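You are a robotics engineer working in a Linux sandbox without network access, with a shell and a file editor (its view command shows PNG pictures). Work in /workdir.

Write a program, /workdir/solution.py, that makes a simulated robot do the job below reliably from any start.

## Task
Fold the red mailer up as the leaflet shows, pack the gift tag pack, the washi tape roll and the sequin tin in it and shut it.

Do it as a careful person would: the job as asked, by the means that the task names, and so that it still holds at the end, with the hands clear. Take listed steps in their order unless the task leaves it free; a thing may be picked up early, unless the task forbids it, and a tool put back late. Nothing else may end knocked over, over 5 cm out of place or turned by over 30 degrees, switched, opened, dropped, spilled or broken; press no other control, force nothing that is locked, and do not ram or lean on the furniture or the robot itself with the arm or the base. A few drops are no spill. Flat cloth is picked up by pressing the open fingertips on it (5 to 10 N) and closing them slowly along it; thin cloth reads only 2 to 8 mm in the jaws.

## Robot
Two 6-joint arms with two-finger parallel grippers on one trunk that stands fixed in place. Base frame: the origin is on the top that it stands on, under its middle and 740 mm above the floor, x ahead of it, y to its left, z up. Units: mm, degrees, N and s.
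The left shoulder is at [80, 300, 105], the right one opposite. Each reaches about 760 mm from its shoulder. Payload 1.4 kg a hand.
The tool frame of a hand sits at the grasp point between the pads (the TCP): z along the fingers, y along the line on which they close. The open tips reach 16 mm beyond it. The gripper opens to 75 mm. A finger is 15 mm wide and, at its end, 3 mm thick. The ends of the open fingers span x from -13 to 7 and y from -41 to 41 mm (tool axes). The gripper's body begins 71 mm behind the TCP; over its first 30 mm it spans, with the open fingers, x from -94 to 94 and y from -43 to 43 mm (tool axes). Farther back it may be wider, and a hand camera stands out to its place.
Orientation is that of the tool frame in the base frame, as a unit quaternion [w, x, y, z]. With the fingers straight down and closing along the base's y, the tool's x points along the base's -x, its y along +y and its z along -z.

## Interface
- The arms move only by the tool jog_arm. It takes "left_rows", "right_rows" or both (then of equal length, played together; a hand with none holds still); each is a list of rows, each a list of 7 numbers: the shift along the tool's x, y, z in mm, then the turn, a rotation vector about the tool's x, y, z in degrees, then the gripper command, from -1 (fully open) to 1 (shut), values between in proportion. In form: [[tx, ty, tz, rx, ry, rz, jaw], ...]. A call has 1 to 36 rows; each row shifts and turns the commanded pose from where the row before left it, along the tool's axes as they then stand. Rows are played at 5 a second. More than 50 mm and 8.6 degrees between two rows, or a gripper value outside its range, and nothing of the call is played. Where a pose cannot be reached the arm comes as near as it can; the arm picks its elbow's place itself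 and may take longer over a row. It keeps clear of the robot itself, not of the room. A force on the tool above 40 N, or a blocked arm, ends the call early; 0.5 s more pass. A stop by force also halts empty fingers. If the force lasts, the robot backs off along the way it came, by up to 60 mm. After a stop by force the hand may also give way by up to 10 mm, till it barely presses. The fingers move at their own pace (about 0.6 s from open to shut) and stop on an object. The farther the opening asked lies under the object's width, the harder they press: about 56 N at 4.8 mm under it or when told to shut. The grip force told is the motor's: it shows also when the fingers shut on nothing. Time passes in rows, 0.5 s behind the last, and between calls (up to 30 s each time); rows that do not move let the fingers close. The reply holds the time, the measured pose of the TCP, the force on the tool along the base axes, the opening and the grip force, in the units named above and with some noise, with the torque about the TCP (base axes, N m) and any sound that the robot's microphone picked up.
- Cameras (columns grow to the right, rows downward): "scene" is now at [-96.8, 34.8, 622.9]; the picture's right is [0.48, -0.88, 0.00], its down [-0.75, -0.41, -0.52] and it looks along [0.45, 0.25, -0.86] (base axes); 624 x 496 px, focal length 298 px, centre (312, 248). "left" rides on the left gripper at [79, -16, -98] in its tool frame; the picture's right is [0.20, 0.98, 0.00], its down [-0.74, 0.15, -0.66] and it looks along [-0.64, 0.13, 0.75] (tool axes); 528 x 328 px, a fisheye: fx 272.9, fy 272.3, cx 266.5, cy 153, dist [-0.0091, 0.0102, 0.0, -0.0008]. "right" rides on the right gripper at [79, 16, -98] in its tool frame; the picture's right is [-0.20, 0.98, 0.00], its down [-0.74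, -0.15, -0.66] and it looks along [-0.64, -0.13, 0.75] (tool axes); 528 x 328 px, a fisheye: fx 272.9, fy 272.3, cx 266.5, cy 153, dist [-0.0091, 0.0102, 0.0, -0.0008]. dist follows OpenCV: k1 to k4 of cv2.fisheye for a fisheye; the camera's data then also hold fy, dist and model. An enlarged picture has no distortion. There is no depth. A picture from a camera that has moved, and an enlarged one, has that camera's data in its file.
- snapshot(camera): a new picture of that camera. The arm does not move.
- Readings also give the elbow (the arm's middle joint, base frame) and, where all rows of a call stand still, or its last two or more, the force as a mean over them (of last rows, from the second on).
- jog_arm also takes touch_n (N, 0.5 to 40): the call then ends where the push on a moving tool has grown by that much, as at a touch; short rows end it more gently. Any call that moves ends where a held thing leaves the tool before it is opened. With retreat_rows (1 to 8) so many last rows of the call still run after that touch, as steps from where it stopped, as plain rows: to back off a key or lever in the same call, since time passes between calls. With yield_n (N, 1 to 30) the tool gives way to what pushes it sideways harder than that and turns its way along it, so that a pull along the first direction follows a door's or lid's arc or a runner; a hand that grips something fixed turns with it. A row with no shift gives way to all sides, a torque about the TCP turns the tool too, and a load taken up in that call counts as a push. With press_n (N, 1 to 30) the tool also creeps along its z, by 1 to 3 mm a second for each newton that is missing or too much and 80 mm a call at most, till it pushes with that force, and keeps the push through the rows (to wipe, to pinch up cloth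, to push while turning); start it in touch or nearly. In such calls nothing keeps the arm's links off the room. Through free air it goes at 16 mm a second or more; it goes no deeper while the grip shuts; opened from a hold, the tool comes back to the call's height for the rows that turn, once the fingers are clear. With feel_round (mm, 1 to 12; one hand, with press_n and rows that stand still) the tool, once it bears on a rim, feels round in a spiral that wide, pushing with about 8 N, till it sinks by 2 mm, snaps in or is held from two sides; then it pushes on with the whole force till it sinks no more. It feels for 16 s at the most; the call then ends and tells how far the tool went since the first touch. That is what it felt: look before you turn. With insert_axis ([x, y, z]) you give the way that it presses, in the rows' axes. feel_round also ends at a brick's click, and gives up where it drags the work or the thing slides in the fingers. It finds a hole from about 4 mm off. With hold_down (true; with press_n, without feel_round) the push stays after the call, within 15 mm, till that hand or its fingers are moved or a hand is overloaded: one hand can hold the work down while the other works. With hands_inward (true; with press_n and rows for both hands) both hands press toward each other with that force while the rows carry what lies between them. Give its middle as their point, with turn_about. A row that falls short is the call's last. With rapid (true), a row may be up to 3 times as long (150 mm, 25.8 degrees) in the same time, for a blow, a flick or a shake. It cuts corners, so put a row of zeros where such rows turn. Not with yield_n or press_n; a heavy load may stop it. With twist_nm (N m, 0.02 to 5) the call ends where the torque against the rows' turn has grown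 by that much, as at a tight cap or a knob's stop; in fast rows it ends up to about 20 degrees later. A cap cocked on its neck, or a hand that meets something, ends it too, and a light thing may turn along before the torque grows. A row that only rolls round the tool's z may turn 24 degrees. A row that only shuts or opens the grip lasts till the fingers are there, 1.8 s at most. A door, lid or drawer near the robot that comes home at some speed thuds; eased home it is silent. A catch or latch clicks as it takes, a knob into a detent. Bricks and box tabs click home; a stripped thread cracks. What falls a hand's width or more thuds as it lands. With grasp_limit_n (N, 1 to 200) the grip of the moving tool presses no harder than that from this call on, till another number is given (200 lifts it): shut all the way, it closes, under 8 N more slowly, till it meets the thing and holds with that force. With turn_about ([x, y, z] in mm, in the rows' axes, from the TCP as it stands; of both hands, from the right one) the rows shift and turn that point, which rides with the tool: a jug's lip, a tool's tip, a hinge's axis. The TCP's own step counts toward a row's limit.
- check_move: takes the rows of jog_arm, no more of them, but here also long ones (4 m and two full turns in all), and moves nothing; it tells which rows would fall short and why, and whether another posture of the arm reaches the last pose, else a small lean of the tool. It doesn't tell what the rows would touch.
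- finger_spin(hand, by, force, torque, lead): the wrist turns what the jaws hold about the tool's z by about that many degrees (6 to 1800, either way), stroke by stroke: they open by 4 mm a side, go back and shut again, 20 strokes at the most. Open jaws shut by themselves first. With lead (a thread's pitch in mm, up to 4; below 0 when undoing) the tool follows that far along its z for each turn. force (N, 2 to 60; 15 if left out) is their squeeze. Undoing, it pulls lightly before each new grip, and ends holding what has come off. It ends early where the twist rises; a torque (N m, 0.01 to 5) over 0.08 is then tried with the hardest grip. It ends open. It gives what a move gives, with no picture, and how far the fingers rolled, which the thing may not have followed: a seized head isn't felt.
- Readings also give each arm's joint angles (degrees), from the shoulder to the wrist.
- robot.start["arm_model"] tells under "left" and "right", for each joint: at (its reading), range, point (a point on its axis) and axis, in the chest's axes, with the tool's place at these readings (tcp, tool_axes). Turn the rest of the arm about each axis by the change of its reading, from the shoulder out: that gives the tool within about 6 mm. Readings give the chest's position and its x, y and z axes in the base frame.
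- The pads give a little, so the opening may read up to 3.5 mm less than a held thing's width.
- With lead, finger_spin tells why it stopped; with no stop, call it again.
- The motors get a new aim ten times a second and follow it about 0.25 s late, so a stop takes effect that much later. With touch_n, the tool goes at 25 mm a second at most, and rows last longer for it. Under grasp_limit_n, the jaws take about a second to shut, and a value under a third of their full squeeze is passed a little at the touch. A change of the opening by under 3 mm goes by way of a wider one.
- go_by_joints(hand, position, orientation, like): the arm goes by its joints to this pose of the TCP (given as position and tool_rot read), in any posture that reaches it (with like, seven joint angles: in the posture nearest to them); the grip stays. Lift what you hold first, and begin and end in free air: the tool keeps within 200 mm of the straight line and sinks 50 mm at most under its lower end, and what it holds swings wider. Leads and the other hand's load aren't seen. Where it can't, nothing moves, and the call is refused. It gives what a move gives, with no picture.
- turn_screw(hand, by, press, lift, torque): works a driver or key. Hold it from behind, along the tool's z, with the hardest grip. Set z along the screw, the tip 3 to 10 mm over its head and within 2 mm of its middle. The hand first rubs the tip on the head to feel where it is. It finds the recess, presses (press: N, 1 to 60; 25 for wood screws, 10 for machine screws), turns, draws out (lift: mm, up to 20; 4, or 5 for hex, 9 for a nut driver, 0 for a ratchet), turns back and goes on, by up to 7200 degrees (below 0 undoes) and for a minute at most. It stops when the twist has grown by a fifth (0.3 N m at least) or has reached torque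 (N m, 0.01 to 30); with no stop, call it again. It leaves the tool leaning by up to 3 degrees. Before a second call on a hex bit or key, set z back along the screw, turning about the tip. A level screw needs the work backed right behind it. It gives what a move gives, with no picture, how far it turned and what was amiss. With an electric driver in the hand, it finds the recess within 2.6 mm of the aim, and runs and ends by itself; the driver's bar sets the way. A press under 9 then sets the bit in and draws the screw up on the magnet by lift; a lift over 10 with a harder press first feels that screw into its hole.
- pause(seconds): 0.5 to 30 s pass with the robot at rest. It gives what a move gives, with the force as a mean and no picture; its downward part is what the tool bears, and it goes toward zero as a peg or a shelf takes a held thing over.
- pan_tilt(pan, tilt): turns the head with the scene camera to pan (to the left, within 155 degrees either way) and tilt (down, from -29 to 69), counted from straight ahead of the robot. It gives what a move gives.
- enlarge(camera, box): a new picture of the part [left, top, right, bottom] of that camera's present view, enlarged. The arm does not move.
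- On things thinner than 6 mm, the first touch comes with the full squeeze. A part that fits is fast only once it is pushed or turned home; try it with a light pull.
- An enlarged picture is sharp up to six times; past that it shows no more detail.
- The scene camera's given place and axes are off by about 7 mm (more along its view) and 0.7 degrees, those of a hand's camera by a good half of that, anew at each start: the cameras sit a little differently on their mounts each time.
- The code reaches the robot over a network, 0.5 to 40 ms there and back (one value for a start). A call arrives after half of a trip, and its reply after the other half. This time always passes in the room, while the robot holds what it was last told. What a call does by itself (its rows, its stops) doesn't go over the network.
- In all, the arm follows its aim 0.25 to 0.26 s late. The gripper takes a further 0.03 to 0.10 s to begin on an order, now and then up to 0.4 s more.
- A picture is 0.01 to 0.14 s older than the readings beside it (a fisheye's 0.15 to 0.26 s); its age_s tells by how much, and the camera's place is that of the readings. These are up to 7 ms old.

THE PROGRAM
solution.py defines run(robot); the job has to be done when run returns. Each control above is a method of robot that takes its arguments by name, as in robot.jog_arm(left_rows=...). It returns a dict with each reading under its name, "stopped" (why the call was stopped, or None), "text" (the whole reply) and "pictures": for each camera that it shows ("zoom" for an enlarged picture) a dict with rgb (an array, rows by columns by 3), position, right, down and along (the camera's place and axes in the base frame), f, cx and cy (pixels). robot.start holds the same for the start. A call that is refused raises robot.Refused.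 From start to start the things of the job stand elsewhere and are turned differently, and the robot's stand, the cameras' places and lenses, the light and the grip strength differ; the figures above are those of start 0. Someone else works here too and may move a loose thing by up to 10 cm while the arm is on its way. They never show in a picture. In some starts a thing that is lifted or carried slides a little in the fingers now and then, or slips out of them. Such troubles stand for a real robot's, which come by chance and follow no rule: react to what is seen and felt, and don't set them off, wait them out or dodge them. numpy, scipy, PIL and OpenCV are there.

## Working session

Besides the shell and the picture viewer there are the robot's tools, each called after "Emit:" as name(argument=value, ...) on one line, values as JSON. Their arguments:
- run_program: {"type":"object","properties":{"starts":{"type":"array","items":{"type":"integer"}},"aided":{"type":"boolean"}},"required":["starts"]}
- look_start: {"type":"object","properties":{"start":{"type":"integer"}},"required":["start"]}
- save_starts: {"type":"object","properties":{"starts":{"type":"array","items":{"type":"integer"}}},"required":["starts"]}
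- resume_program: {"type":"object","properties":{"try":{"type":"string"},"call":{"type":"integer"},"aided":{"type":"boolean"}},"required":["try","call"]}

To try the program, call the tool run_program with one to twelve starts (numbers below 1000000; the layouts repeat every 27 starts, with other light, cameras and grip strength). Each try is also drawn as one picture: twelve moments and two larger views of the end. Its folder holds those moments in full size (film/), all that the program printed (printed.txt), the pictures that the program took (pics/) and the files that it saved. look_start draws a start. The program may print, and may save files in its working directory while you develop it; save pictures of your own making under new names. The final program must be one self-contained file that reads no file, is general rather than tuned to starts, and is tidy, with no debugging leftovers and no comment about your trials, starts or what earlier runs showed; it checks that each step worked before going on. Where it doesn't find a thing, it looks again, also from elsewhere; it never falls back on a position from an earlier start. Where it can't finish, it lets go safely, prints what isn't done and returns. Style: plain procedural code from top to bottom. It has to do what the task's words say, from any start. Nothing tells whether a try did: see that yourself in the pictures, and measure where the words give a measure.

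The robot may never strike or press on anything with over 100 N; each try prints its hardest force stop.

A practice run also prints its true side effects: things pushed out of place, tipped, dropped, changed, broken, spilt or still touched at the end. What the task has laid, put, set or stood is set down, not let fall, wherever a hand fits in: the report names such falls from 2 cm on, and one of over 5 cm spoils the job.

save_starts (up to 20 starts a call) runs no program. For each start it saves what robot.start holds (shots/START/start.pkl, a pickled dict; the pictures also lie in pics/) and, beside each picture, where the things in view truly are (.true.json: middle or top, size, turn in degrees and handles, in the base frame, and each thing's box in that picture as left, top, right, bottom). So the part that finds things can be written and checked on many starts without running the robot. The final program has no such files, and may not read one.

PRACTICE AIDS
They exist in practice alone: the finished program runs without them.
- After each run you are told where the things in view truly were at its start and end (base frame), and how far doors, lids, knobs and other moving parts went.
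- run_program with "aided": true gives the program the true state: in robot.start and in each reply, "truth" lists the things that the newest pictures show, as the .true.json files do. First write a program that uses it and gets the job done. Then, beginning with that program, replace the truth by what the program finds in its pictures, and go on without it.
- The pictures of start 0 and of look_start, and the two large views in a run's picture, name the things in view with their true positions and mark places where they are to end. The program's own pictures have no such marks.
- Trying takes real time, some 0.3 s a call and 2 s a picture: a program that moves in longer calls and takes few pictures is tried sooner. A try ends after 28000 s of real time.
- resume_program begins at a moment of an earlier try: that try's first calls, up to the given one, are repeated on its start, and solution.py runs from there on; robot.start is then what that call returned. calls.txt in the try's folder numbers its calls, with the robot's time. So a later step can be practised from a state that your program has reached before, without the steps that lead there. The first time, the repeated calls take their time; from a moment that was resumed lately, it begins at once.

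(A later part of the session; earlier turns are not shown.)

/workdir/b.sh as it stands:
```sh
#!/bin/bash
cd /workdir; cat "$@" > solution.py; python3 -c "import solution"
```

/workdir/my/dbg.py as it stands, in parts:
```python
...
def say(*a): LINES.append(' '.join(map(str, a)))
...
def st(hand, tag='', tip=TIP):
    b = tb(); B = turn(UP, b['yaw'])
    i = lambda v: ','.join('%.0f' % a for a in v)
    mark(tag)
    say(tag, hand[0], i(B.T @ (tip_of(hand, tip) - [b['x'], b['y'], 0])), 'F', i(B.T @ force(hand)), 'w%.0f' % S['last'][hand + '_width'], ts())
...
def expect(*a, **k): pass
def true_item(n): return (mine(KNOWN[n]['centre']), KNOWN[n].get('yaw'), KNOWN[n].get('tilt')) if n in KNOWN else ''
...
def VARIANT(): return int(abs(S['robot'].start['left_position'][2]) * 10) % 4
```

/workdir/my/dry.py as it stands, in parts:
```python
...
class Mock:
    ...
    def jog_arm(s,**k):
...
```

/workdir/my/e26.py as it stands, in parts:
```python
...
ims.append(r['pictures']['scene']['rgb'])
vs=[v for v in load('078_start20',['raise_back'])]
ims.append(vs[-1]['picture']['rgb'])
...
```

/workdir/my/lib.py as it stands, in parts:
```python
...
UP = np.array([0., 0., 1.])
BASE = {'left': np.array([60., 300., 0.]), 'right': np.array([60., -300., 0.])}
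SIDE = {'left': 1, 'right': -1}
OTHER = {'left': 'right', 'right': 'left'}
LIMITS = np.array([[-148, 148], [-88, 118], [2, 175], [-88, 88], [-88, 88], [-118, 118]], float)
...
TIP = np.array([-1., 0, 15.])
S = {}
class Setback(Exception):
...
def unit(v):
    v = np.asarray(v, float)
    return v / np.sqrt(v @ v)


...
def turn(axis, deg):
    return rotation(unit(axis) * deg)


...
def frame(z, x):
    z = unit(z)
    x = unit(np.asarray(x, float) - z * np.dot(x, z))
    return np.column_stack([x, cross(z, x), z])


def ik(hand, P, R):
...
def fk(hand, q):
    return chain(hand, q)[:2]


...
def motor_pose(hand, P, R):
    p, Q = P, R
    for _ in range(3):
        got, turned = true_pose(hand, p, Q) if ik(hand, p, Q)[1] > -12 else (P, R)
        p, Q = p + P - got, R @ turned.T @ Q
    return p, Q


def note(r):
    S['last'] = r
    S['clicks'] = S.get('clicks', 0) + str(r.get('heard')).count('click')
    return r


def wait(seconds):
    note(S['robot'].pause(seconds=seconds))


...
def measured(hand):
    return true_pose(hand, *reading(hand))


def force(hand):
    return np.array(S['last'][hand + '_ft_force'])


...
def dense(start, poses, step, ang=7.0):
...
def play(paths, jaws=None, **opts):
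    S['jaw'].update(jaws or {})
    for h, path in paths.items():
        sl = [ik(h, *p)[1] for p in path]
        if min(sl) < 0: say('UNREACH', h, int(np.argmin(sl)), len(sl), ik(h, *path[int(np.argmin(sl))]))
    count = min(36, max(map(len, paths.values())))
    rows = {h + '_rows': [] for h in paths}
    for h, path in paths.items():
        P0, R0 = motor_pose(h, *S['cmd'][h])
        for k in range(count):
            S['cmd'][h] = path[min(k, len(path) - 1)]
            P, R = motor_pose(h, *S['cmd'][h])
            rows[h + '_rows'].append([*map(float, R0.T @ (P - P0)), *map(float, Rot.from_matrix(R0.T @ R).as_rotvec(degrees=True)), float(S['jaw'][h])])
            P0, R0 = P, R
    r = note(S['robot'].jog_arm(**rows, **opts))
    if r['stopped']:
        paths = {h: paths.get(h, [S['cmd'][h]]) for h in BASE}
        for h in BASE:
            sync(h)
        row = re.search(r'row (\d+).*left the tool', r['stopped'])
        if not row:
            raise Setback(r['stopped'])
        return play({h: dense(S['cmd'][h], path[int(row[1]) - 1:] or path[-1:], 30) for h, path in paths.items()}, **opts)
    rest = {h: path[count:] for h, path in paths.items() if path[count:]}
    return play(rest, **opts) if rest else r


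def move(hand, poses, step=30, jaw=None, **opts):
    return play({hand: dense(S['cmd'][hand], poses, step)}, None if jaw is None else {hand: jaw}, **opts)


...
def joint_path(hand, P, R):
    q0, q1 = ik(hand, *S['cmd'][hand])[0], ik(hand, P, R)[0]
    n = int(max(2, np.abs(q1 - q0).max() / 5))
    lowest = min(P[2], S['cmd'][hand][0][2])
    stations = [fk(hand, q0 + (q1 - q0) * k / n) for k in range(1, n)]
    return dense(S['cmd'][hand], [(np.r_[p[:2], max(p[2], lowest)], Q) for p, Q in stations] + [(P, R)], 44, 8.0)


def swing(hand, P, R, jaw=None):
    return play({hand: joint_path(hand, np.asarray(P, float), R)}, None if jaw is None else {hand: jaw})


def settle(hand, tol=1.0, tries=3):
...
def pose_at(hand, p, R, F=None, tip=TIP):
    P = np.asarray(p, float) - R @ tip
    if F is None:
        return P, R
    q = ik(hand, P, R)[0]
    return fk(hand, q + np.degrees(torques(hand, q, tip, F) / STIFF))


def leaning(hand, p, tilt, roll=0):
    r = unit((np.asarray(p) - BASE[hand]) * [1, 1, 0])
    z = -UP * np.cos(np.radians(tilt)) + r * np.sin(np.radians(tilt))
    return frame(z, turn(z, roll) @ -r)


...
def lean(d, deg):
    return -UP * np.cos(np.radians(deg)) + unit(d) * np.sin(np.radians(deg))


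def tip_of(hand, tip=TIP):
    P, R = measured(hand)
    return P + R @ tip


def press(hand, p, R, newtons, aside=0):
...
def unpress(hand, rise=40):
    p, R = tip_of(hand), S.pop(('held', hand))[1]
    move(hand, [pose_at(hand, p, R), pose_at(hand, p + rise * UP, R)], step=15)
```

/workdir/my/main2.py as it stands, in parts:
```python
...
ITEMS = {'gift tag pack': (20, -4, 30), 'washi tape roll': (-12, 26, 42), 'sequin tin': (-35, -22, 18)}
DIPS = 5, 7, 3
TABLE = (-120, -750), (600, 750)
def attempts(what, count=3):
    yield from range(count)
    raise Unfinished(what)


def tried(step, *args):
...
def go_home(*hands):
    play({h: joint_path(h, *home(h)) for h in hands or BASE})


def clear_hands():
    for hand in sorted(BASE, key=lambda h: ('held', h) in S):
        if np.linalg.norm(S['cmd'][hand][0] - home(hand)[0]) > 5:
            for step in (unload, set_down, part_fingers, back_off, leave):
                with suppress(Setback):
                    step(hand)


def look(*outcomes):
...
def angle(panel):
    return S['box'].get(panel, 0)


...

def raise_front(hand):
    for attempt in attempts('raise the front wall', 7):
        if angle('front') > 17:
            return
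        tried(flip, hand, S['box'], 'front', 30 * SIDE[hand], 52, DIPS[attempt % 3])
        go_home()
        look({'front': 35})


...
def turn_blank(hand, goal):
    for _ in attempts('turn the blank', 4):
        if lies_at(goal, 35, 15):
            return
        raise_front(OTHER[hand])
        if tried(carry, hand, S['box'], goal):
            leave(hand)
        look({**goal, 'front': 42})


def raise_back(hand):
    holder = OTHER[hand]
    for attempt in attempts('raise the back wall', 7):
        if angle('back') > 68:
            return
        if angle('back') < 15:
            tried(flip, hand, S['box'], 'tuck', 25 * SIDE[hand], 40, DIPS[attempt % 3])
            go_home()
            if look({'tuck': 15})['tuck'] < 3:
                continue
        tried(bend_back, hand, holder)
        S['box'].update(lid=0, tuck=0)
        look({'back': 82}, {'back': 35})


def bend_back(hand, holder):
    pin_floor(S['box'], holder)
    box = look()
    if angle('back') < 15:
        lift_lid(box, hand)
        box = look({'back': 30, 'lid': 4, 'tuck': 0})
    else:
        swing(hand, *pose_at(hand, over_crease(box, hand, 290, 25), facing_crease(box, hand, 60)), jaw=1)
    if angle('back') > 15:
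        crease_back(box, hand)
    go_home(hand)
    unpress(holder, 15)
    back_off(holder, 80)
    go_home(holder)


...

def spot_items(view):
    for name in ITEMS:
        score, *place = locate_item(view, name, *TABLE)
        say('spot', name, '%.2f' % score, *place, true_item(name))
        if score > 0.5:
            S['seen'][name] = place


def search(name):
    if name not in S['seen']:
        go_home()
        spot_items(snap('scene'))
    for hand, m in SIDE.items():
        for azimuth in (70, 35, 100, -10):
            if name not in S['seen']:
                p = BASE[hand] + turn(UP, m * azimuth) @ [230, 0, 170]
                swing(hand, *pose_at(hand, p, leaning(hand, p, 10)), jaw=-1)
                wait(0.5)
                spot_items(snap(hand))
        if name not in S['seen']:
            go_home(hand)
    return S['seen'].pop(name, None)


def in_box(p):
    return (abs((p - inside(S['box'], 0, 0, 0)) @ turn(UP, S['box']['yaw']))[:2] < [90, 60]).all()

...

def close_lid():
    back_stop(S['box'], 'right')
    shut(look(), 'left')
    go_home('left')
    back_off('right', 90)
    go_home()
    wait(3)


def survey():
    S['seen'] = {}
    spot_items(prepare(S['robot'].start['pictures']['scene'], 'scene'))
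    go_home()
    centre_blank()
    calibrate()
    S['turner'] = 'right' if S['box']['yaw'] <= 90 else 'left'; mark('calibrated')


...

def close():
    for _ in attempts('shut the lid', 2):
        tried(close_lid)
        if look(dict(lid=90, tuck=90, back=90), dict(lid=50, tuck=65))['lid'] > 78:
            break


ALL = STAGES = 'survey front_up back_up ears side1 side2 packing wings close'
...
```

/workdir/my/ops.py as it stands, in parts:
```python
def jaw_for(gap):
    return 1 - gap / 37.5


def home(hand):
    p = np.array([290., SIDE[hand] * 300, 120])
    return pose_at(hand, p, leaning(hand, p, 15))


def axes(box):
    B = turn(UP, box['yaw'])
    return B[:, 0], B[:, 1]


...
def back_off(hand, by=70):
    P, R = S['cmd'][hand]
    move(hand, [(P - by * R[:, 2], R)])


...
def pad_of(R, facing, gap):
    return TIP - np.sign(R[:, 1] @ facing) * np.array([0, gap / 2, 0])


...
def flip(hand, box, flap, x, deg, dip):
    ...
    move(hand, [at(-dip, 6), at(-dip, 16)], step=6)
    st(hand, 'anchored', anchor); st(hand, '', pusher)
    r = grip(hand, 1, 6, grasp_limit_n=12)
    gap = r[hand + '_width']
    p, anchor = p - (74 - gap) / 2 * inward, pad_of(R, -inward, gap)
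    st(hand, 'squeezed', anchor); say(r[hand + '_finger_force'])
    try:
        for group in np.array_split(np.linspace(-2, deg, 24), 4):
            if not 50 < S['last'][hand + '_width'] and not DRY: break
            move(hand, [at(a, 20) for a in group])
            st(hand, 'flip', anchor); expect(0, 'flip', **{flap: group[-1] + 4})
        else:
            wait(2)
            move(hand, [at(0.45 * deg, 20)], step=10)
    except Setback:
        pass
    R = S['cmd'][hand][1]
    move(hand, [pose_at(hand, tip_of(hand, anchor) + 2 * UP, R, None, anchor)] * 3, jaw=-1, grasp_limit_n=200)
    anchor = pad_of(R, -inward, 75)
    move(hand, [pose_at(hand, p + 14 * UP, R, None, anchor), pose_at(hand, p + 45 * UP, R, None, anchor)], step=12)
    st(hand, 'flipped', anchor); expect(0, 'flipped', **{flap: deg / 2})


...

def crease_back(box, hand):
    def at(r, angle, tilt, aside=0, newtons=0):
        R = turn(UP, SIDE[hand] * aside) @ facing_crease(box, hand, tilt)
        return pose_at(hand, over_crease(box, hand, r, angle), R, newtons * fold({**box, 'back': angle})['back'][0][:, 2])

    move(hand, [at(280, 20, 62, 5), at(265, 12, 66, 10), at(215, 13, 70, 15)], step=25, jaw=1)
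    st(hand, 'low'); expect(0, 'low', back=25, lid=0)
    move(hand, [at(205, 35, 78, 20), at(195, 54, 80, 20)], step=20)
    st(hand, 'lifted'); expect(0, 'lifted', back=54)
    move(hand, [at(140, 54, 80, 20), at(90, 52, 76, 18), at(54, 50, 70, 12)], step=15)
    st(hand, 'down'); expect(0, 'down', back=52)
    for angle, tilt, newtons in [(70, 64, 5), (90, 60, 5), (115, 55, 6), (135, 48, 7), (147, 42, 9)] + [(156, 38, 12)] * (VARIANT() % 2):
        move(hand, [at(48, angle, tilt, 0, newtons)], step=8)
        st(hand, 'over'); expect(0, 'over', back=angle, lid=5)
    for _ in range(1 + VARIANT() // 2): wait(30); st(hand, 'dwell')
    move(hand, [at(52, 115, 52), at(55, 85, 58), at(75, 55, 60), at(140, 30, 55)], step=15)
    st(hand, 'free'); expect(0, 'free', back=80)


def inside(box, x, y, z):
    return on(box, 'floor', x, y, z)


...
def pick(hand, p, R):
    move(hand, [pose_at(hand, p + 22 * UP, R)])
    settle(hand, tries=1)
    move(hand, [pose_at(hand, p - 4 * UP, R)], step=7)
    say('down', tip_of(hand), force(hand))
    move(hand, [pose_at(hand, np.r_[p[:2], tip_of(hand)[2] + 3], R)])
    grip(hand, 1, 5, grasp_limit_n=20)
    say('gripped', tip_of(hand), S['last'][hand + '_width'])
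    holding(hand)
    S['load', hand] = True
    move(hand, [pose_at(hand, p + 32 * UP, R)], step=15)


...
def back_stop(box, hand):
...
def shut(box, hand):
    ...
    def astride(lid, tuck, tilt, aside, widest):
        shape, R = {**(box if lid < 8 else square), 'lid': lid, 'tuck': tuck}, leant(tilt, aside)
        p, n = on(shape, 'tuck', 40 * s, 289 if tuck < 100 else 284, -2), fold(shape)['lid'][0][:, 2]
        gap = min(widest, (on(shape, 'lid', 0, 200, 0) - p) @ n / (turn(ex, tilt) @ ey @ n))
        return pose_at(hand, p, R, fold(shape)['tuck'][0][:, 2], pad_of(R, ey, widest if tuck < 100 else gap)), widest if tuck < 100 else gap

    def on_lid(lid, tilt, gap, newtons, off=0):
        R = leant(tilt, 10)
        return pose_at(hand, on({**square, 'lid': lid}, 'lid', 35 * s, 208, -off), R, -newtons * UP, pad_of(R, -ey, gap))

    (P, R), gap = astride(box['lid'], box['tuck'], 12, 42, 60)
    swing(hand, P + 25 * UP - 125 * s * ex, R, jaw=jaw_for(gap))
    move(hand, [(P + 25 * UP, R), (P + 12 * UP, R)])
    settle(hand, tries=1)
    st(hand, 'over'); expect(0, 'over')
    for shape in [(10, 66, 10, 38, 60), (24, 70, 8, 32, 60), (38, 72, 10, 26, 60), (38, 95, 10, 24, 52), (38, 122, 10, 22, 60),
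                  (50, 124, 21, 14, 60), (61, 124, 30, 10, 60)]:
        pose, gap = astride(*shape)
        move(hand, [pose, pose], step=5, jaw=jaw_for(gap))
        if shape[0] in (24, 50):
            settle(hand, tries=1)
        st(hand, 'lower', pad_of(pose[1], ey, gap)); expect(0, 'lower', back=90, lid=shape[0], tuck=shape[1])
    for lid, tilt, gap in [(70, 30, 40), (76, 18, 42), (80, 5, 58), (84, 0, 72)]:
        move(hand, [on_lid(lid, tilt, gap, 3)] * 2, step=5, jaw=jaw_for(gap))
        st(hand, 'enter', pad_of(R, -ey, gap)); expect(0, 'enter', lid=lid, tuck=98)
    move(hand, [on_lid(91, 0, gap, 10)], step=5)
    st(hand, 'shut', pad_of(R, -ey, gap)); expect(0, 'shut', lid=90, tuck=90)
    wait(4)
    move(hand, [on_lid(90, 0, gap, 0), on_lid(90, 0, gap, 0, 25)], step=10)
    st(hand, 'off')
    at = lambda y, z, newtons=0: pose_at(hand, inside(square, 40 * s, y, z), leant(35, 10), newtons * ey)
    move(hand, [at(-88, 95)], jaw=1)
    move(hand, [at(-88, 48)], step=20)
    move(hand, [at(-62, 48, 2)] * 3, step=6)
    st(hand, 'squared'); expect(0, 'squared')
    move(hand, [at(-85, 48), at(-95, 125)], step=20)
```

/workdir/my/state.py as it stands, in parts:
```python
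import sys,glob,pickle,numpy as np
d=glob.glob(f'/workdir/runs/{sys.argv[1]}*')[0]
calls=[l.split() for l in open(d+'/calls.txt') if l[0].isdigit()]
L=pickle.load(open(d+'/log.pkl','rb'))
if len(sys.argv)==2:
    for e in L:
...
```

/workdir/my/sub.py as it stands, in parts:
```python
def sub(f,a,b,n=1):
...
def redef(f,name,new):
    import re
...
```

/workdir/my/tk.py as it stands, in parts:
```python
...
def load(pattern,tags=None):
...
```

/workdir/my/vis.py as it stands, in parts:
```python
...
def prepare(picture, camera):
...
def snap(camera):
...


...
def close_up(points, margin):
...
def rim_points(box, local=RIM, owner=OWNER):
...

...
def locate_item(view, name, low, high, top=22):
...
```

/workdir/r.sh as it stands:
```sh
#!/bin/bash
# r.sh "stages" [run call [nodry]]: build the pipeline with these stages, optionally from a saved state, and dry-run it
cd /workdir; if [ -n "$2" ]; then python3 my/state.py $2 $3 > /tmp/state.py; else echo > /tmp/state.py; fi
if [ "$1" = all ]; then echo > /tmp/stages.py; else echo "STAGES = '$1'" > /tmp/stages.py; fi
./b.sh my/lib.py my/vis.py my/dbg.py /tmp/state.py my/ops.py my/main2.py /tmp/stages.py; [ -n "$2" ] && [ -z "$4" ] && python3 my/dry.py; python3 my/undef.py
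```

```bash
cd /workdir; cp -r my my_bak3; cat > /tmp/e.py <<'E'
exec(open('/workdir/my/sub.py').read())
# 1 crease
sub(O,"def crease_back(box, hand):","def crease_back(box, hand, utmost):")
sub(O,"(147, 42, 9)] + [(156, 38, 12)] * (VARIANT() % 2):","(147, 42, 9), (159, 37, utmost)]:")
sub(O,"    for _ in range(1 + VARIANT() // 2): wait(30); st(hand, 'dwell')\n","    wait(8); st(hand, 'dwell')\n")
redef(M,'raise_back','''
def raise_back(hand):
    creases = 0
    for attempt in attempts('raise the back wall', 8):
        if angle('back') > 84.5 - 2.5 * creases * (creases > 1):
            return
        if angle('back') < 15:
            tried(flip, hand, S['box'], 'tuck', 25 * SIDE[hand], 40, 5 + DIPS[attempt % 3])
            go_home()
            if look({'tuck': 15})['tuck'] < 3:
                continue
        tried(bend_back, hand, OTHER[hand], 20 if creases else 14)
        S['box'].update(lid=0, tuck=0)
        creases += look({'back': 86, ('back ear', 1): -10, ('back ear', -1): -10}, {'back': 35})['back'] > 60
''')
sub(M,"def bend_back(hand, holder):","def bend_back(hand, holder, utmost):")
sub(M,"crease_back(box, hand)","crease_back(box, hand, utmost)")
sub(M,"DIPS = 5, 7, 3","DIPS = 0, -1.5, 1.5")
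# 2 front flip
redef(M,'raise_front','''
def raise_front():
    for attempt in attempts('raise the front wall', 7):
        if angle('front') > 17:
            return
        box = S['box']
        edge = inside(box, 0, -125, 0)
        hand = min(BASE, key=lambda h: np.linalg.norm(edge - BASE[h]))
        tried(flip, hand, box, 'front', 30 * np.sign(axes(box)[0] @ (BASE[hand] - edge)), 52, 4 + DIPS[attempt % 3])
        go_home()
        look({'front': 35})
''')
sub(M,"raise_front(OTHER[hand])","raise_front()",0)
sub(O,"if not 50 < S['last'][hand + '_width'] and not DRY: break","if S['last'][hand + '_width'] < 53 and not DRY:\n                break")
sub(O,"    R = S['cmd'][hand][1]\n    move(hand, [pose_at(hand, tip_of(hand, anchor)","    R = measured(hand)[1]\n    move(hand, [pose_at(hand, tip_of(hand, anchor)")
# 3 limits
sub(L,"""        p, Q = p + P - got, R @ turned.T @ Q
    return p, Q""","""        p, Q = p + P - got, R @ turned.T @ Q
    q, slack = ik(hand, p, Q)
    return (p, Q) if slack > 0 else fk(hand, np.clip(q, *LIMITS.T))""")
sub(L,"""    r = note(S['robot'].jog_arm(**rows, **opts))
""","""    try:
        r = note(S['robot'].jog_arm(**rows, **opts))
    except S['robot'].Refused as refusal:
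        S['cmd'].update(before)
        raise Setback(refusal)
""")
sub(L,"    rows = {h + '_rows': [] for h in paths}\n","    rows, before = {h + '_rows': [] for h in paths}, dict(S['cmd'])\n")
sub(M,"    play({h: joint_path(h, *home(h)) for h in hands or BASE})\n","    play({h: joint_path(h, *home(h)) for h in hands or BASE})\n    for hand in hands or BASE:\n        settle(hand, 25, 2)\n")
sub(M,"home(hand)[0]) > 5:","home(hand)[0]) > 25:")
# 5 shut
sub(O,"[(70, 30, 40), (76, 18, 42), (80, 5, 58), (84, 0, 72)]","[(70, 30, 40), (74, 12, 43), (79, 0, 57), (84, -4, 72)]")
sub(O,"on_lid(91, 0, gap, 10)","on_lid(91, -4, gap, 10)")
s=open(O).read(); i=s.index("    wait(4)\n    move(hand, [on_lid(90")
s=s[:i]+'''    wait(2)
    move(hand, [on_lid(90, -4, gap, 0), on_lid(90, 0, gap, 0, 35)], step=10)
    st(hand, 'off')


def press_home(box, hand):
    ex, ey = axes(box)
    R = turn(ex, 35) @ frame(lean(SIDE[hand] * ex, 10), -SIDE[hand] * ex)
    at = lambda y, z, F=None: pose_at(hand, inside(box, 40 * SIDE[hand], y, z), R, F)
    swing(hand, *at(-92, 105), jaw=1)
    move(hand, [at(-92, 48)], step=20)
    settle(hand, tries=1)
    move(hand, [at(-65, 48)], step=6)
    stop = S['cmd'][OTHER[hand]]
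    play({hand: [at(-63, 48, n * ey) for n in (2, 4, 6, 6)], OTHER[hand]: [pose_at(OTHER[hand], *stop, -n * ey, 0 * TIP) for n in (1, 2, 4, 4)]})
    st(hand, 'squared'); expect(0, 'squared')
    play({hand: dense(S['cmd'][hand], [at(-68, 48), at(-88, 48), at(-88, 95)], 15), OTHER[hand]: [stop]})
    press(hand, inside(box, 30 * SIDE[hand], -40, 70), R, 10)
    st(hand, 'pressed'); expect(0, 'pressed')
    height = tip_of(hand)[2]
    unpress(hand, 55)
    if height > 71:
        raise Setback('the lid does not go down')
'''
open(O,'w').write(s)
redef(M,'close_lid','''
def close_lid():
    back_stop(S['box'], 'right')
    if look()['lid'] < 75:
        shut(S['box'], 'left')
        go_home('left')
        look(dict(lid=90, tuck=90, back=90), dict(lid=50, tuck=65))
    if angle('lid') < 75:
        raise Setback('the lid sprang open')
    press_home(S['box'], 'left')
    go_home('left')
    back_off('right', 90)
    go_home()
''')
redef(M,'close','''
def close():
    for _ in attempts('shut the lid'):
        done = tried(close_lid)
        if look(dict(lid=90, tuck=90, back=90), dict(lid=50, tuck=65))['lid'] > 78 and done:
            break
''')
sub(M,"    if look()['lid'] < 75:","    if look().get('lid', 0) < 75:")
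sub(O,"""    (P, R), gap = astride(box['lid'], box['tuck'], 12, 42, 60)""","""    ajar = box.get('lid', 0)
    (P, R), gap = astride(ajar, box['tuck'], 12, np.clip(42 - 0.4 * ajar, 24, 42), 60)""")
sub(O,"""    for shape in [(10, 66, 10, 38, 60), (24, 70, 8, 32, 60), (38, 72, 10, 26, 60), (38, 95, 10, 24, 52), (38, 122, 10, 22, 60),
                  (50, 124, 21, 14, 60), (61, 124, 30, 10, 60)]:
        pose, gap = astride(*shape)
        move(hand, [pose, pose], step=5, jaw=jaw_for(gap))
        if shape[0] in (24, 50):
            settle(hand, tries=1)
        st(hand, 'lower', pad_of(pose[1], ey, gap)); expect(0, 'lower', back=90, lid=shape[0], tuck=shape[1])
""","""    for lid, tuck, *hold in [(10, 66, 10, 38, 60), (24, 70, 8, 32, 60), (38, 72, 10, 26, 60), (38, 95, 10, 24, 52), (38, 122, 10, 22, 60),
                             (50, 124, 21, 14, 60), (61, 124, 30, 10, 60)]:
        if lid < min(ajar, 38):
            continue
        pose, gap = astride(max(lid, ajar), tuck, *hold)
        move(hand, [pose, pose], step=5, jaw=jaw_for(gap))
        if lid in (24, 50):
            settle(hand, tries=1)
        st(hand, 'lower', pad_of(pose[1], ey, gap)); expect(0, 'lower', back=90, lid=max(lid, ajar), tuck=tuck)
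""")
# 6 landing
sub(O,"""    say('down', tip_of(hand), force(hand))
""","""    say('down', tip_of(hand), force(hand))
    if tip_of(hand)[2] > 20:
        raise Setback('a finger came down on something')
""")
E
python3 /tmp/e.py; ./r.sh all; python3 - <<'E'
import json
T=json.load(open('/workdir/shots/7/pics/000_scene.true.json'))
print(type(T), list(T)[:5])
for t in T['things']:
    if 'mailer ' not in t['name']: print(t)
E
```

```text
<class 'dict'> ['time_s', 'things']
{'name': 'red mailer', 'centre': [127.0, 131.0, 2.0], 'size': [196.0, 123.0, 3.0], 'yaw': -86.0, 'tilt': 0, 'foot_top_z': [0.0, 3.0], 'box': [192, 250, 295, 316]}
{'name': 'gift tag pack', 'centre': [245.0, -294.0, 14.0], 'size': [80.0, 50.0, 16.0], 'yaw': 92.0, 'tilt': 0, 'foot_top_z': [6.0, 22.0], 'box': [426, 213, 470, 239]}
{'name': 'washi tape roll', 'centre': [335.0, -295.0, 14.0], 'size': [46.0, 45.0, 16.0], 'yaw': 89.0, 'tilt': 0, 'foot_top_z': [6.0, 22.0], 'box': [429, 181, 452, 202]}
{'name': 'sequin tin', 'centre': [425.0, -296.0, 14.0], 'size': [50.0, 50.0, 16.0], 'yaw': 89.0, 'tilt': 0, 'foot_top_z': [6.0, 22.0], 'box': [423, 150, 446, 170]}
{'name': 'small kit board', 'centre': [335.0, -295.0, 3.0], 'size': [120.0, 280.0, 6.0], 'yaw': 89.0, 'tilt': 0, 'foot_top_z': [0.0, 6.0], 'box': [405, 147, 479, 250]}
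```

View /workdir/shots/7/pics/000_scene.png

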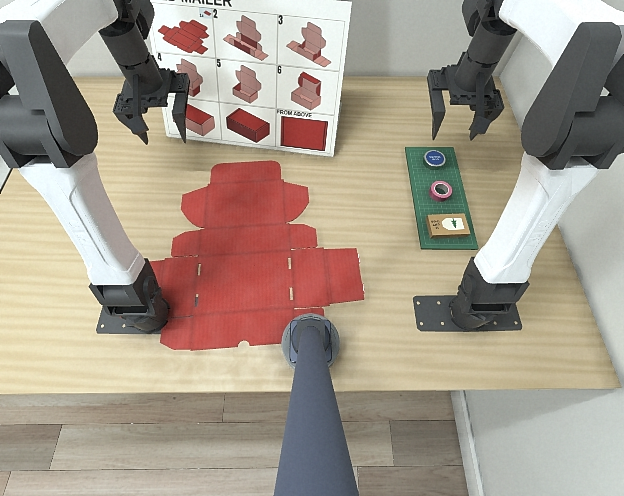

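View /workdir/shots/12/pics/000_scene.png

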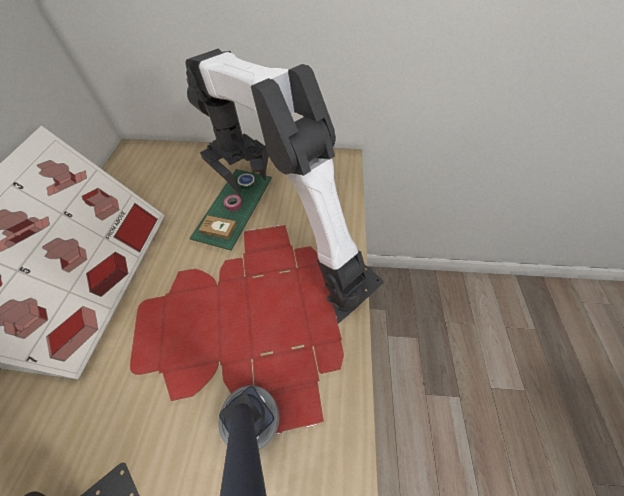

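View /workdir/shots/8/pics/000_scene.png

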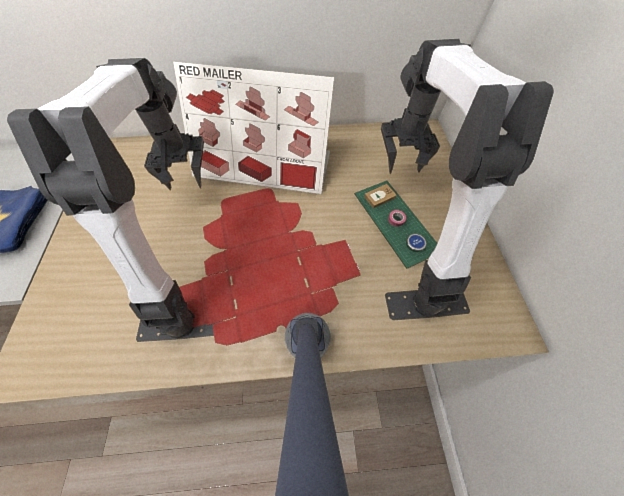

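```bash
cd /workdir; cat > /tmp/e.py <<'E'
exec(open('/workdir/my/sub.py').read())
redef(M,'search','''
def search(name):
    if name not in S['seen']:
        go_home()
        spot_items(snap('scene'))
        spot_items(close_up(rim_points(S['box']), 25))
    for x, y in [*S['spots'], (220, 470), (220, -470), (70, 580), (70, -580)]:
        hand = 'left' if y > 0 else 'right'
        out = np.array([x, y, 0]) - BASE[hand]
        p = BASE[hand] + unit(out) * np.clip(np.linalg.norm(out), 230, 340) + 150 * UP
        if name not in S['seen']:
            for roll in (90, -90):
                swing(hand, *pose_at(hand, p, leaning(hand, p, 5, roll)), jaw=-1)
                wait(0.5)
                spot_items(snap(hand))
            go_home(hand)
    return S['seen'].pop(name, None)
''')
redef(M,'spot_items','''
def spot_items(view):
    for name in ITEMS:
        score, *place = locate_item(view, name, *TABLE)
        say('spot', name, '%.2f' % score, *place, true_item(name))
        if score > 0.5:
            S['seen'][name] = place
''')
sub(M,"""    spot_items(prepare(S['robot'].start['pictures']['scene'], 'scene'))
""","""    spot_items(prepare(S['robot'].start['pictures']['scene'], 'scene'))
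    S['spots'] = [p[:2] for p, _ in S['seen'].values()]
""")
E
python3 /tmp/e.py; ./r.sh all; python3 my/state.py 078_start19 | tr ';' '\n' | grep -E "folded|packed|calibrated|sideways|benched|erected| ears"; ./r.sh "close" 078_start19 $(python3 my/state.py 078_start19 | tr ';' '\n' | grep folded | awk '{print $1}'); V=1 python3 my/dry.py | tail -12 | cut -c1-330
```

```text
 63 calibrated
 157 L:turn_blank sideways
 239 L:turn_blank benched
 305 free L:turn_in_ear ears
 385 L:erect_side erected
 464 packed
 519 L:wings folded
done
calls 31 rows 220
lower | l q=[-62  12  88  58  -9  47] sl=30 | fing+1/lid 2, fing-1/tuck -1 | r q=[ 16  24 110  49  63 -43] sl=25 | fing+1/back 1, fing-1/back 3 | self l.fing-r.fing 80
lower | l q=[-71   9  98  49   7  43] sl=39 | fing+1/lid 2, fing-1/tuck -1 | r q=[ 16  24 110  49  63 -43] sl=25 | fing+1/back 1, fing-1/back 3 | self l.fing-r.fing 76
lower | l q=[-76   7 106  41  19  40] sl=47 | fing+1/lid 1, fing-1/tuck -1 | r q=[ 16  24 110  49  63 -43] sl=25 | fing+1/back 1, fing-1/back 3 | self l.fing-r.fing 72
enter | l q=[-77   6 110  38  19  39] sl=50 | fing+1/lid 1, fing-1/lid 10, fing-1/tuck -1 | r q=[ 16  24 110  49  63 -43] sl=25 | fing+1/back 1, fing-1/back 3 | self l.fing-r.fing 73
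enter | l q=[-70  14  95  56   3  40] sl=32 | fing+1/lid 0, fing-1/lid 4, fing-1/tuck -1 | r q=[ 16  24 110  49  63 -43] sl=25 | fing+1/back 1, fing-1/back 3 | self l.fing-r.fing 77
enter | l q=[-67  20  85  67  -7  42] sl=21 | fing+1/lid -0 | r q=[ 16  24 110  49  63 -43] sl=25 | fing+1/back 1, fing-1/back 3 | self l.fing-r.fing 84
enter | l q=[-66  22  84  69 -10  42] sl=19 | fing+1/lid -1 | r q=[ 16  24 110  49  63 -43] sl=25 | fing+1/back 1, fing-1/back 3 | self l.m5-r.fore 87
shut | l q=[-66  22  87  67 -10  42] sl=21 | fing+1/lid -1 | r q=[ 16  24 110  49  63 -43] sl=25 | fing+1/back 1, fing-1/back 3 | self l.fing-r.fing 87
squared | l q=[-85   5 122  27  27  33] sl=53 | fing+1/front -1, fing+1/lid 8, fing+1/tuck 1, fing-1/front -1, fing-1/tuck 3 | r q=[ 16  24 110  49  63 -43] sl=25 | fing+1/back 1, fing-1/back 3 | self l.wrist-pole 56
pressed | l q=[-81   3 119  30  24  38] sl=56 | fing+1/lid 1, fing-1/lid -0, fing-1/tuck 10 | r q=[ 16  24 110  49  63 -43] sl=25 | fing+1/back 1, fing-1/back 3 | self l.fing-r.fing 80
done
calls 31 rows 220
```

```bash
cd /workdir; ./r.sh all; python3 - <<'E'
from solution import *
for r in (230,280,340):
    for roll in (90,-90):
        p=BASE['left']+[0,r,150]; print(r,roll,ik('left',*pose_at('left',p,leaning('left',p,5,roll))))
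E
```

```text
230 90 (array([ 78.6, -12.4, 106.7,  80.8,   1. ,  78.7]), np.float64(7.195645597592019))
230 -90 (array([101.4, -12.4, 106.7,  80.8,  -1. , -78.7]), np.float64(7.195645597592019))
280 90 (array([80.8, -1.8, 97.5, 79.4,  0.8, 80.8]), np.float64(8.610616646468657))
280 -90 (array([ 99.2,  -1.8,  97.5,  79.4,  -0.8, -80.8]), np.float64(8.610616646468657))
340 90 (array([82.4, 11.3, 83.2, 80.5,  0.7, 82.5]), np.float64(7.48809284152486))
340 -90 (array([ 97.6,  11.3,  83.2,  80.5,  -0.7, -82.5]), np.float64(7.48809284152486))
```

Emit:
run_program(starts=[42,44,46,50,51,52,27,37,38,40,41,28], aided=true)

```text
start 42: the program ran to its end; ended at 771 s after 447 calls; force stops 0; side effects: none; picture: runs/079_start42/film.png
truly, at the start (base frame, mm): red mailer middle [305.0, 146.0, 2.0], turned 103.0 degrees; gift tag pack middle [156.0, 425.0, 14.0], turned 172.0 degrees; red mailer inside top [301.0, 146.0, 3.0], turned 103.0 degrees; washi tape roll middle [174.0, 513.0, 14.0], turned 169.0 degrees; sequin tin middle [191.0, 602.0, 14.0], turned 169.0 degrees; red mailer right front ear middle [367.0, 287.0, 2.0], turned to -0.0 degrees (shut 90.0, open 0.0); red mailer right outer wall middle [274.0, 274.0, 2.0], turned to 0.0 degrees (shut 90.0, open 0.0); red mailer front wall middle [396.0, 168.0, 2.0], turned to 0.0 degrees (shut 90.0, open 0.0); red mailer right wall top middle [266.0, 309.0, 2.0], turned to 0.0 degrees (shut 90.0, open 0.0); red mailer right inner wall middle [258.0, 343.0, 2.0], turned to 0.0 degrees (shut 90.0, open 0.0); red mailer right back ear middle [186.0, 244.0, 2.0], turned to 0.0 degrees (shut 90.0, open 0.0); red mailer left front ear middle [423.0, 49.0, 2.0], turned to -0.0 degrees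 (shut 90.0, open 0.0); red mailer back wall middle [213.0, 125.0, 2.0], turned to -0.0 degrees (shut 90.0, open 0.0); red mailer left inner wall middle [352.0, -50.0, 2.0], turned to 0.0 degrees (shut 90.0, open 0.0); red mailer left outer wall middle [335.0, 19.0, 2.0], turned to 0.0 degrees (shut 90.0, open 0.0); red mailer left wall top middle [343.0, -16.0, 2.0], turned to 0.0 degrees (shut 90.0, open 0.0)
truly, at the end (base frame, mm): red mailer middle [343.0, -123.0, 2.0], turned -75.0 degrees; gift tag pack middle [303.0, 17.0, 8.0], turned 174.0 degrees; red mailer inside top [347.0, -122.0, 3.0], turned -75.0 degrees; washi tape roll middle [281.0, 29.0, 24.0], turned 152.0 degrees; red mailer right wall top middle [368.0, -214.0, 67.0], turned to 82.8 degrees (shut 90.0, open 0.0); red mailer right front ear middle [335.0, -223.0, 33.0], turned to 89.6 degrees (shut 90.0, open 0.0); red mailer right outer wall middle [369.0, -218.0, 34.0], turned to 89.6 degrees (shut 90.0, open 0.0); red mailer right inner wall middle [367.0, -211.0, 35.0], turned to 96.5 degrees (shut 90.0, open 0.0); red mailer right lid wing middle [432.0, -214.0, 127.0], turned to -0.2 degrees (shut 90.0, open 0.0); red mailer front wall middle [284.0, -139.0, 34.0], turned to 89.5 degrees (shut 90.0, open 0.0); red mailer lid middle [403.0, -106.0, 127.0], turned to -0.0 degrees (shut 90.0, open 0.0); red mailer tuck flap middle [403.0, -106.0, 215.0], turned to -0.2 degrees (shut 90.0, open 0.0); red mailer back wall middle [403.0, -106.0, 34.0], turned to 89.8 degrees (shut 90.0, open 0.0); small kit board middle [176.0, 515.0, 3.0], turned 169.0 degrees; red mailer left wall top middle [318.0, -31.0, 67.0], turned to 84.0 degrees (shut 90.0, open 0.0); red mailer left front ear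 middle [285.0, -40.0, 33.0], turned to 89.5 degrees (shut 90.0, open 0.0)
truly, parts that move: red mailer right front ear turns from 90 (shut) to 0 (open) degrees: -0 at the start, -0 to 170.2 on the way, 89.6 at the end; red mailer right outer wall turns from 90 (shut) to 0 (open) degrees: 0 at the start, 0 to 90.6 on the way, 89.6 at the end; red mailer front wall turns from 90 (shut) to 0 (open) degrees: 0 at the start, 0 to 90.4 on the way, 89.5 at the end; red mailer right wall top turns from 90 (shut) to 0 (open) degrees: 0 at the start, 0 to 98.7 on the way, 82.8 at the end; red mailer right inner wall turns from 90 (shut) to 0 (open) degrees: 0 at the start, 0 to 111 on the way, 96.5 at the end; red mailer right back ear turns from 90 (shut) to 0 (open) degrees: 0 at the start, -27.9 to 149.9 on the way, 89.5 at the end; red mailer left front ear turns from 90 (shut) to 0 (open) degrees: -0 at the start, -0 to 164.1 on the way, 89.5 at the end; red mailer back wall turns from 90 (shut) to 0 (open) degrees: -0 at the start, -0.1 to 146.6 on the way, 89.8 at the end
setback: row 9 steps farther than a row can; nothing moved
setback: a finger came down on something
setback: a finger came down on something
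setback: a finger came down on something
setback: a finger came down on something
NOT DONE pack the washi tape roll

start 44: the program ran to its end; ended at 561 s after 328 calls; force stops 1, the hardest at 40 N; side effects: none; picture: runs/079_start44/film.png
truly, at the start (base frame, mm): red mailer middle [291.0, 175.0, 2.0], turned 115.0 degrees; gift tag pack middle [59.0, 684.0, 14.0], turned 35.0 degrees; red mailer inside top [287.0, 174.0, 3.0], turned 115.0 degrees; washi tape roll middle [106.0, 608.0, 14.0], turned 32.0 degrees; sequin tin middle [154.0, 532.0, 14.0], turned 32.0 degrees; red mailer right front ear middle [323.0, 326.0, 2.0], turned to -0.0 degrees (shut 90.0, open 0.0); red mailer front wall middle [376.0, 215.0, 2.0], turned to 0.0 degrees (shut 90.0, open 0.0); red mailer right outer wall middle [235.0, 294.0, 2.0], turned to 0.0 degrees (shut 90.0, open 0.0); red mailer right wall top middle [220.0, 326.0, 2.0], turned to 0.0 degrees (shut 90.0, open 0.0); red mailer left front ear middle [427.0, 104.0, 2.0], turned to -0.0 degrees (shut 90.0, open 0.0); red mailer right inner wall middle [205.0, 358.0, 2.0], turned to 0.0 degrees (shut 90.0, open 0.0); red mailer left outer wall middle [347.0, 57.0, 2.0], turned to 0.0 degrees (shut 90.0, open 0.0); red mailer right back ear middle [155.0, 247.0, 2.0], turned to 0.0 degrees (shut 90.0, open 0.0); red mailer back wall middle [206.0, 135.0, 2.0], turned to -0.0 degrees (shut 90.0, open 0.0); red mailer left wall top middle [362.0, 24.0, 2.0], turned to 0.0 degrees (shut 90.0, open 0.0); red mailer left inner wall middle [377.0, -8.0, 2.0], turned to 0.0 degrees (shut 90.0, open 0.0)
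truly, at the end (base frame, mm): red mailer middle [251.0, 75.0, 2.0], turned 177.0 degrees; gift tag pack middle [59.0, 684.0, 14.0], turned 35.0 degrees; red mailer inside top [251.0, 71.0, 3.0], turned 177.0 degrees; washi tape roll middle [106.0, 608.0, 14.0], turned 32.0 degrees; red mailer tuck flap middle [237.0, -179.0, 94.0], turned to 0.8 degrees (shut 90.0, open 0.0); red mailer front wall middle [256.0, 162.0, 20.0], turned to 35.4 degrees (shut 90.0, open 0.0); red mailer left front ear middle [378.0, 155.0, 20.0], turned to -0.0 degrees (shut 90.0, open 0.0); red mailer left lid wing middle [353.0, -106.0, 56.0], turned to 0.1 degrees (shut 90.0, open 0.0); red mailer lid middle [242.0, -99.0, 56.0], turned to -0.5 degrees (shut 90.0, open 0.0); red mailer right front ear middle [134.0, 168.0, 20.0], turned to -0.0 degrees (shut 90.0, open 0.0); red mailer right lid wing middle [131.0, -94.0, 56.0], turned to 0.1 degrees (shut 90.0, open 0.0); red mailer left outer wall middle [382.0, 68.0, 2.0], turned to 0.1 degrees (shut 90.0, open 0.0); red mailer left wall top middle [418.0, 66.0, 2.0], turned to -0.1 degrees (shut 90.0, open 0.0); red mailer right outer wall middle [120.0, 82.0, 2.0], turned to 0.1 degrees (shut 90.0, open 0.0); red mailer back wall middle [246.0, -16.0, 16.0], turned to 26.0 degrees (shut 90.0, open 0.0); red mailer left back ear middle [369.0, -21.0, 15.0], turned to 0.1 degrees (shut 90.0, open 0.0)
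truly, parts that move: red mailer right front ear turns from 90 (shut) to 0 (open) degrees: -0 at the start, -0 to -0 on the way, -0 at the end; red mailer front wall turns from 90 (shut) to 0 (open) degrees: 0 at the start, 0 to 81.1 on the way, 35.4 at the end; red mailer right outer wall turns from 90 (shut) to 0 (open) degrees: 0 at the start, 0 to 0.7 on the way, 0.1 at the end; red mailer right wall top turns from 90 (shut) to 0 (open) degrees: 0 at the start, -0.1 to 0 on the way, -0.1 at the end; red mailer left front ear turns from 90 (shut) to 0 (open) degrees: -0 at the start, -0 to -0 on the way, -0 at the end; red mailer right inner wall turns from 90 (shut) to 0 (open) degrees: 0 at the start, -0.1 to 0 on the way, -0.1 at the end; red mailer left outer wall turns from 90 (shut) to 0 (open) degrees: 0 at the start, 0 to 0.5 on the way, 0.1 at the end; red mailer right back ear turns from 90 (shut) to 0 (open) degrees: 0 at the start, 0 to 0.1 on the way, 0 at the end
setback: stopped in row 4 (left hand): the force on the tool passed its limit at 40 N (the readings are from after the stop); the commanded pose is now the measured one
NOT DONE raise the back wall

start 46: the program ran to its end; ended at 994 s after 560 calls; force stops 0; side effects: none; picture: runs/079_start46/film.png
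truly, at the start (base frame, mm): red mailer middle [276.0, 162.0, 2.0], turned 63.0 degrees; gift tag pack middle [25.0, 689.0, 14.0], turned 39.0 degrees; red mailer inside top [272.0, 163.0, 3.0], turned 63.0 degrees; washi tape roll middle [78.0, 616.0, 14.0], turned 36.0 degrees; sequin tin middle [130.0, 543.0, 14.0], turned 36.0 degrees; red mailer right wall top middle [350.0, 311.0, 2.0], turned to 0.0 degrees (shut 90.0, open 0.0); red mailer right inner wall middle [366.0, 342.0, 2.0], turned to 0.0 degrees (shut 90.0, open 0.0); red mailer right outer wall middle [334.0, 279.0, 2.0], turned to 0.0 degrees (shut 90.0, open 0.0); red mailer right front ear middle [413.0, 230.0, 2.0], turned to -0.0 degrees (shut 90.0, open 0.0); red mailer right back ear middle [248.0, 313.0, 2.0], turned to 0.0 degrees (shut 90.0, open 0.0); red mailer front wall middle [360.0, 120.0, 2.0], turned to 0.0 degrees (shut 90.0, open 0.0); red mailer back wall middle [191.0, 204.0, 2.0], turned to -0.0 degrees (shut 90.0, open 0.0); red mailer right lid wing middle [158.0, 345.0, 2.0], turned to 0.0 degrees (shut 90.0, open 0.0); red mailer lid middle [109.0, 245.0, 2.0], turned to -0.0 degrees (shut 90.0, open 0.0); red mailer left front ear middle [304.0, 11.0, 2.0], turned to -0.0 degrees (shut 90.0, open 0.0); red mailer left outer wall middle [217.0, 44.0, 2.0], turned to 0.0 degrees (shut 90.0, open 0.0)
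truly, at the end (base frame, mm): red mailer middle [264.0, 2.0, 2.0], turned -131.0 degrees; sequin tin middle [219.0, -7.0, 11.0], turned -79.0 degrees; red mailer left wall top middle [326.0, 74.0, 67.0], turned to 82.9 degrees (shut 90.0, open 0.0); red mailer left outer wall middle [328.0, 77.0, 34.0], turned to 89.6 degrees (shut 90.0, open 0.0); red mailer right wall top middle [202.0, -70.0, 67.0], turned to 82.2 degrees (shut 90.0, open 0.0); red mailer left inner wall middle [324.0, 71.0, 35.0], turned to 96.4 degrees (shut 90.0, open 0.0); red mailer left lid wing middle [320.0, 66.0, 40.0], turned to 92.9 degrees (shut 90.0, open 0.0); red mailer right outer wall middle [200.0, -73.0, 34.0], turned to 89.6 degrees (shut 90.0, open 0.0); red mailer right inner wall middle [204.0, -67.0, 35.0], turned to 97.1 degrees (shut 90.0, open 0.0); red mailer right lid wing middle [208.0, -64.0, 40.0], turned to 91.4 degrees (shut 90.0, open 0.0); red mailer back wall middle [310.0, -38.0, 34.0], turned to 90.9 degrees (shut 90.0, open 0.0); red mailer front wall middle [217.0, 42.0, 34.0], turned to 89.3 degrees (shut 90.0, open 0.0); red mailer tuck flap middle [219.0, 40.0, 33.0], turned to 88.4 degrees (shut 90.0, open 0.0); red mailer right front ear middle [176.0, -48.0, 33.0], turned to 89.5 degrees (shut 90.0, open 0.0); red mailer lid middle [264.0, 1.0, 64.0], turned to 91.2 degrees (shut 90.0, open 0.0); small kit board middle [78.0, 618.0, 3.0], turned 36.0 degrees
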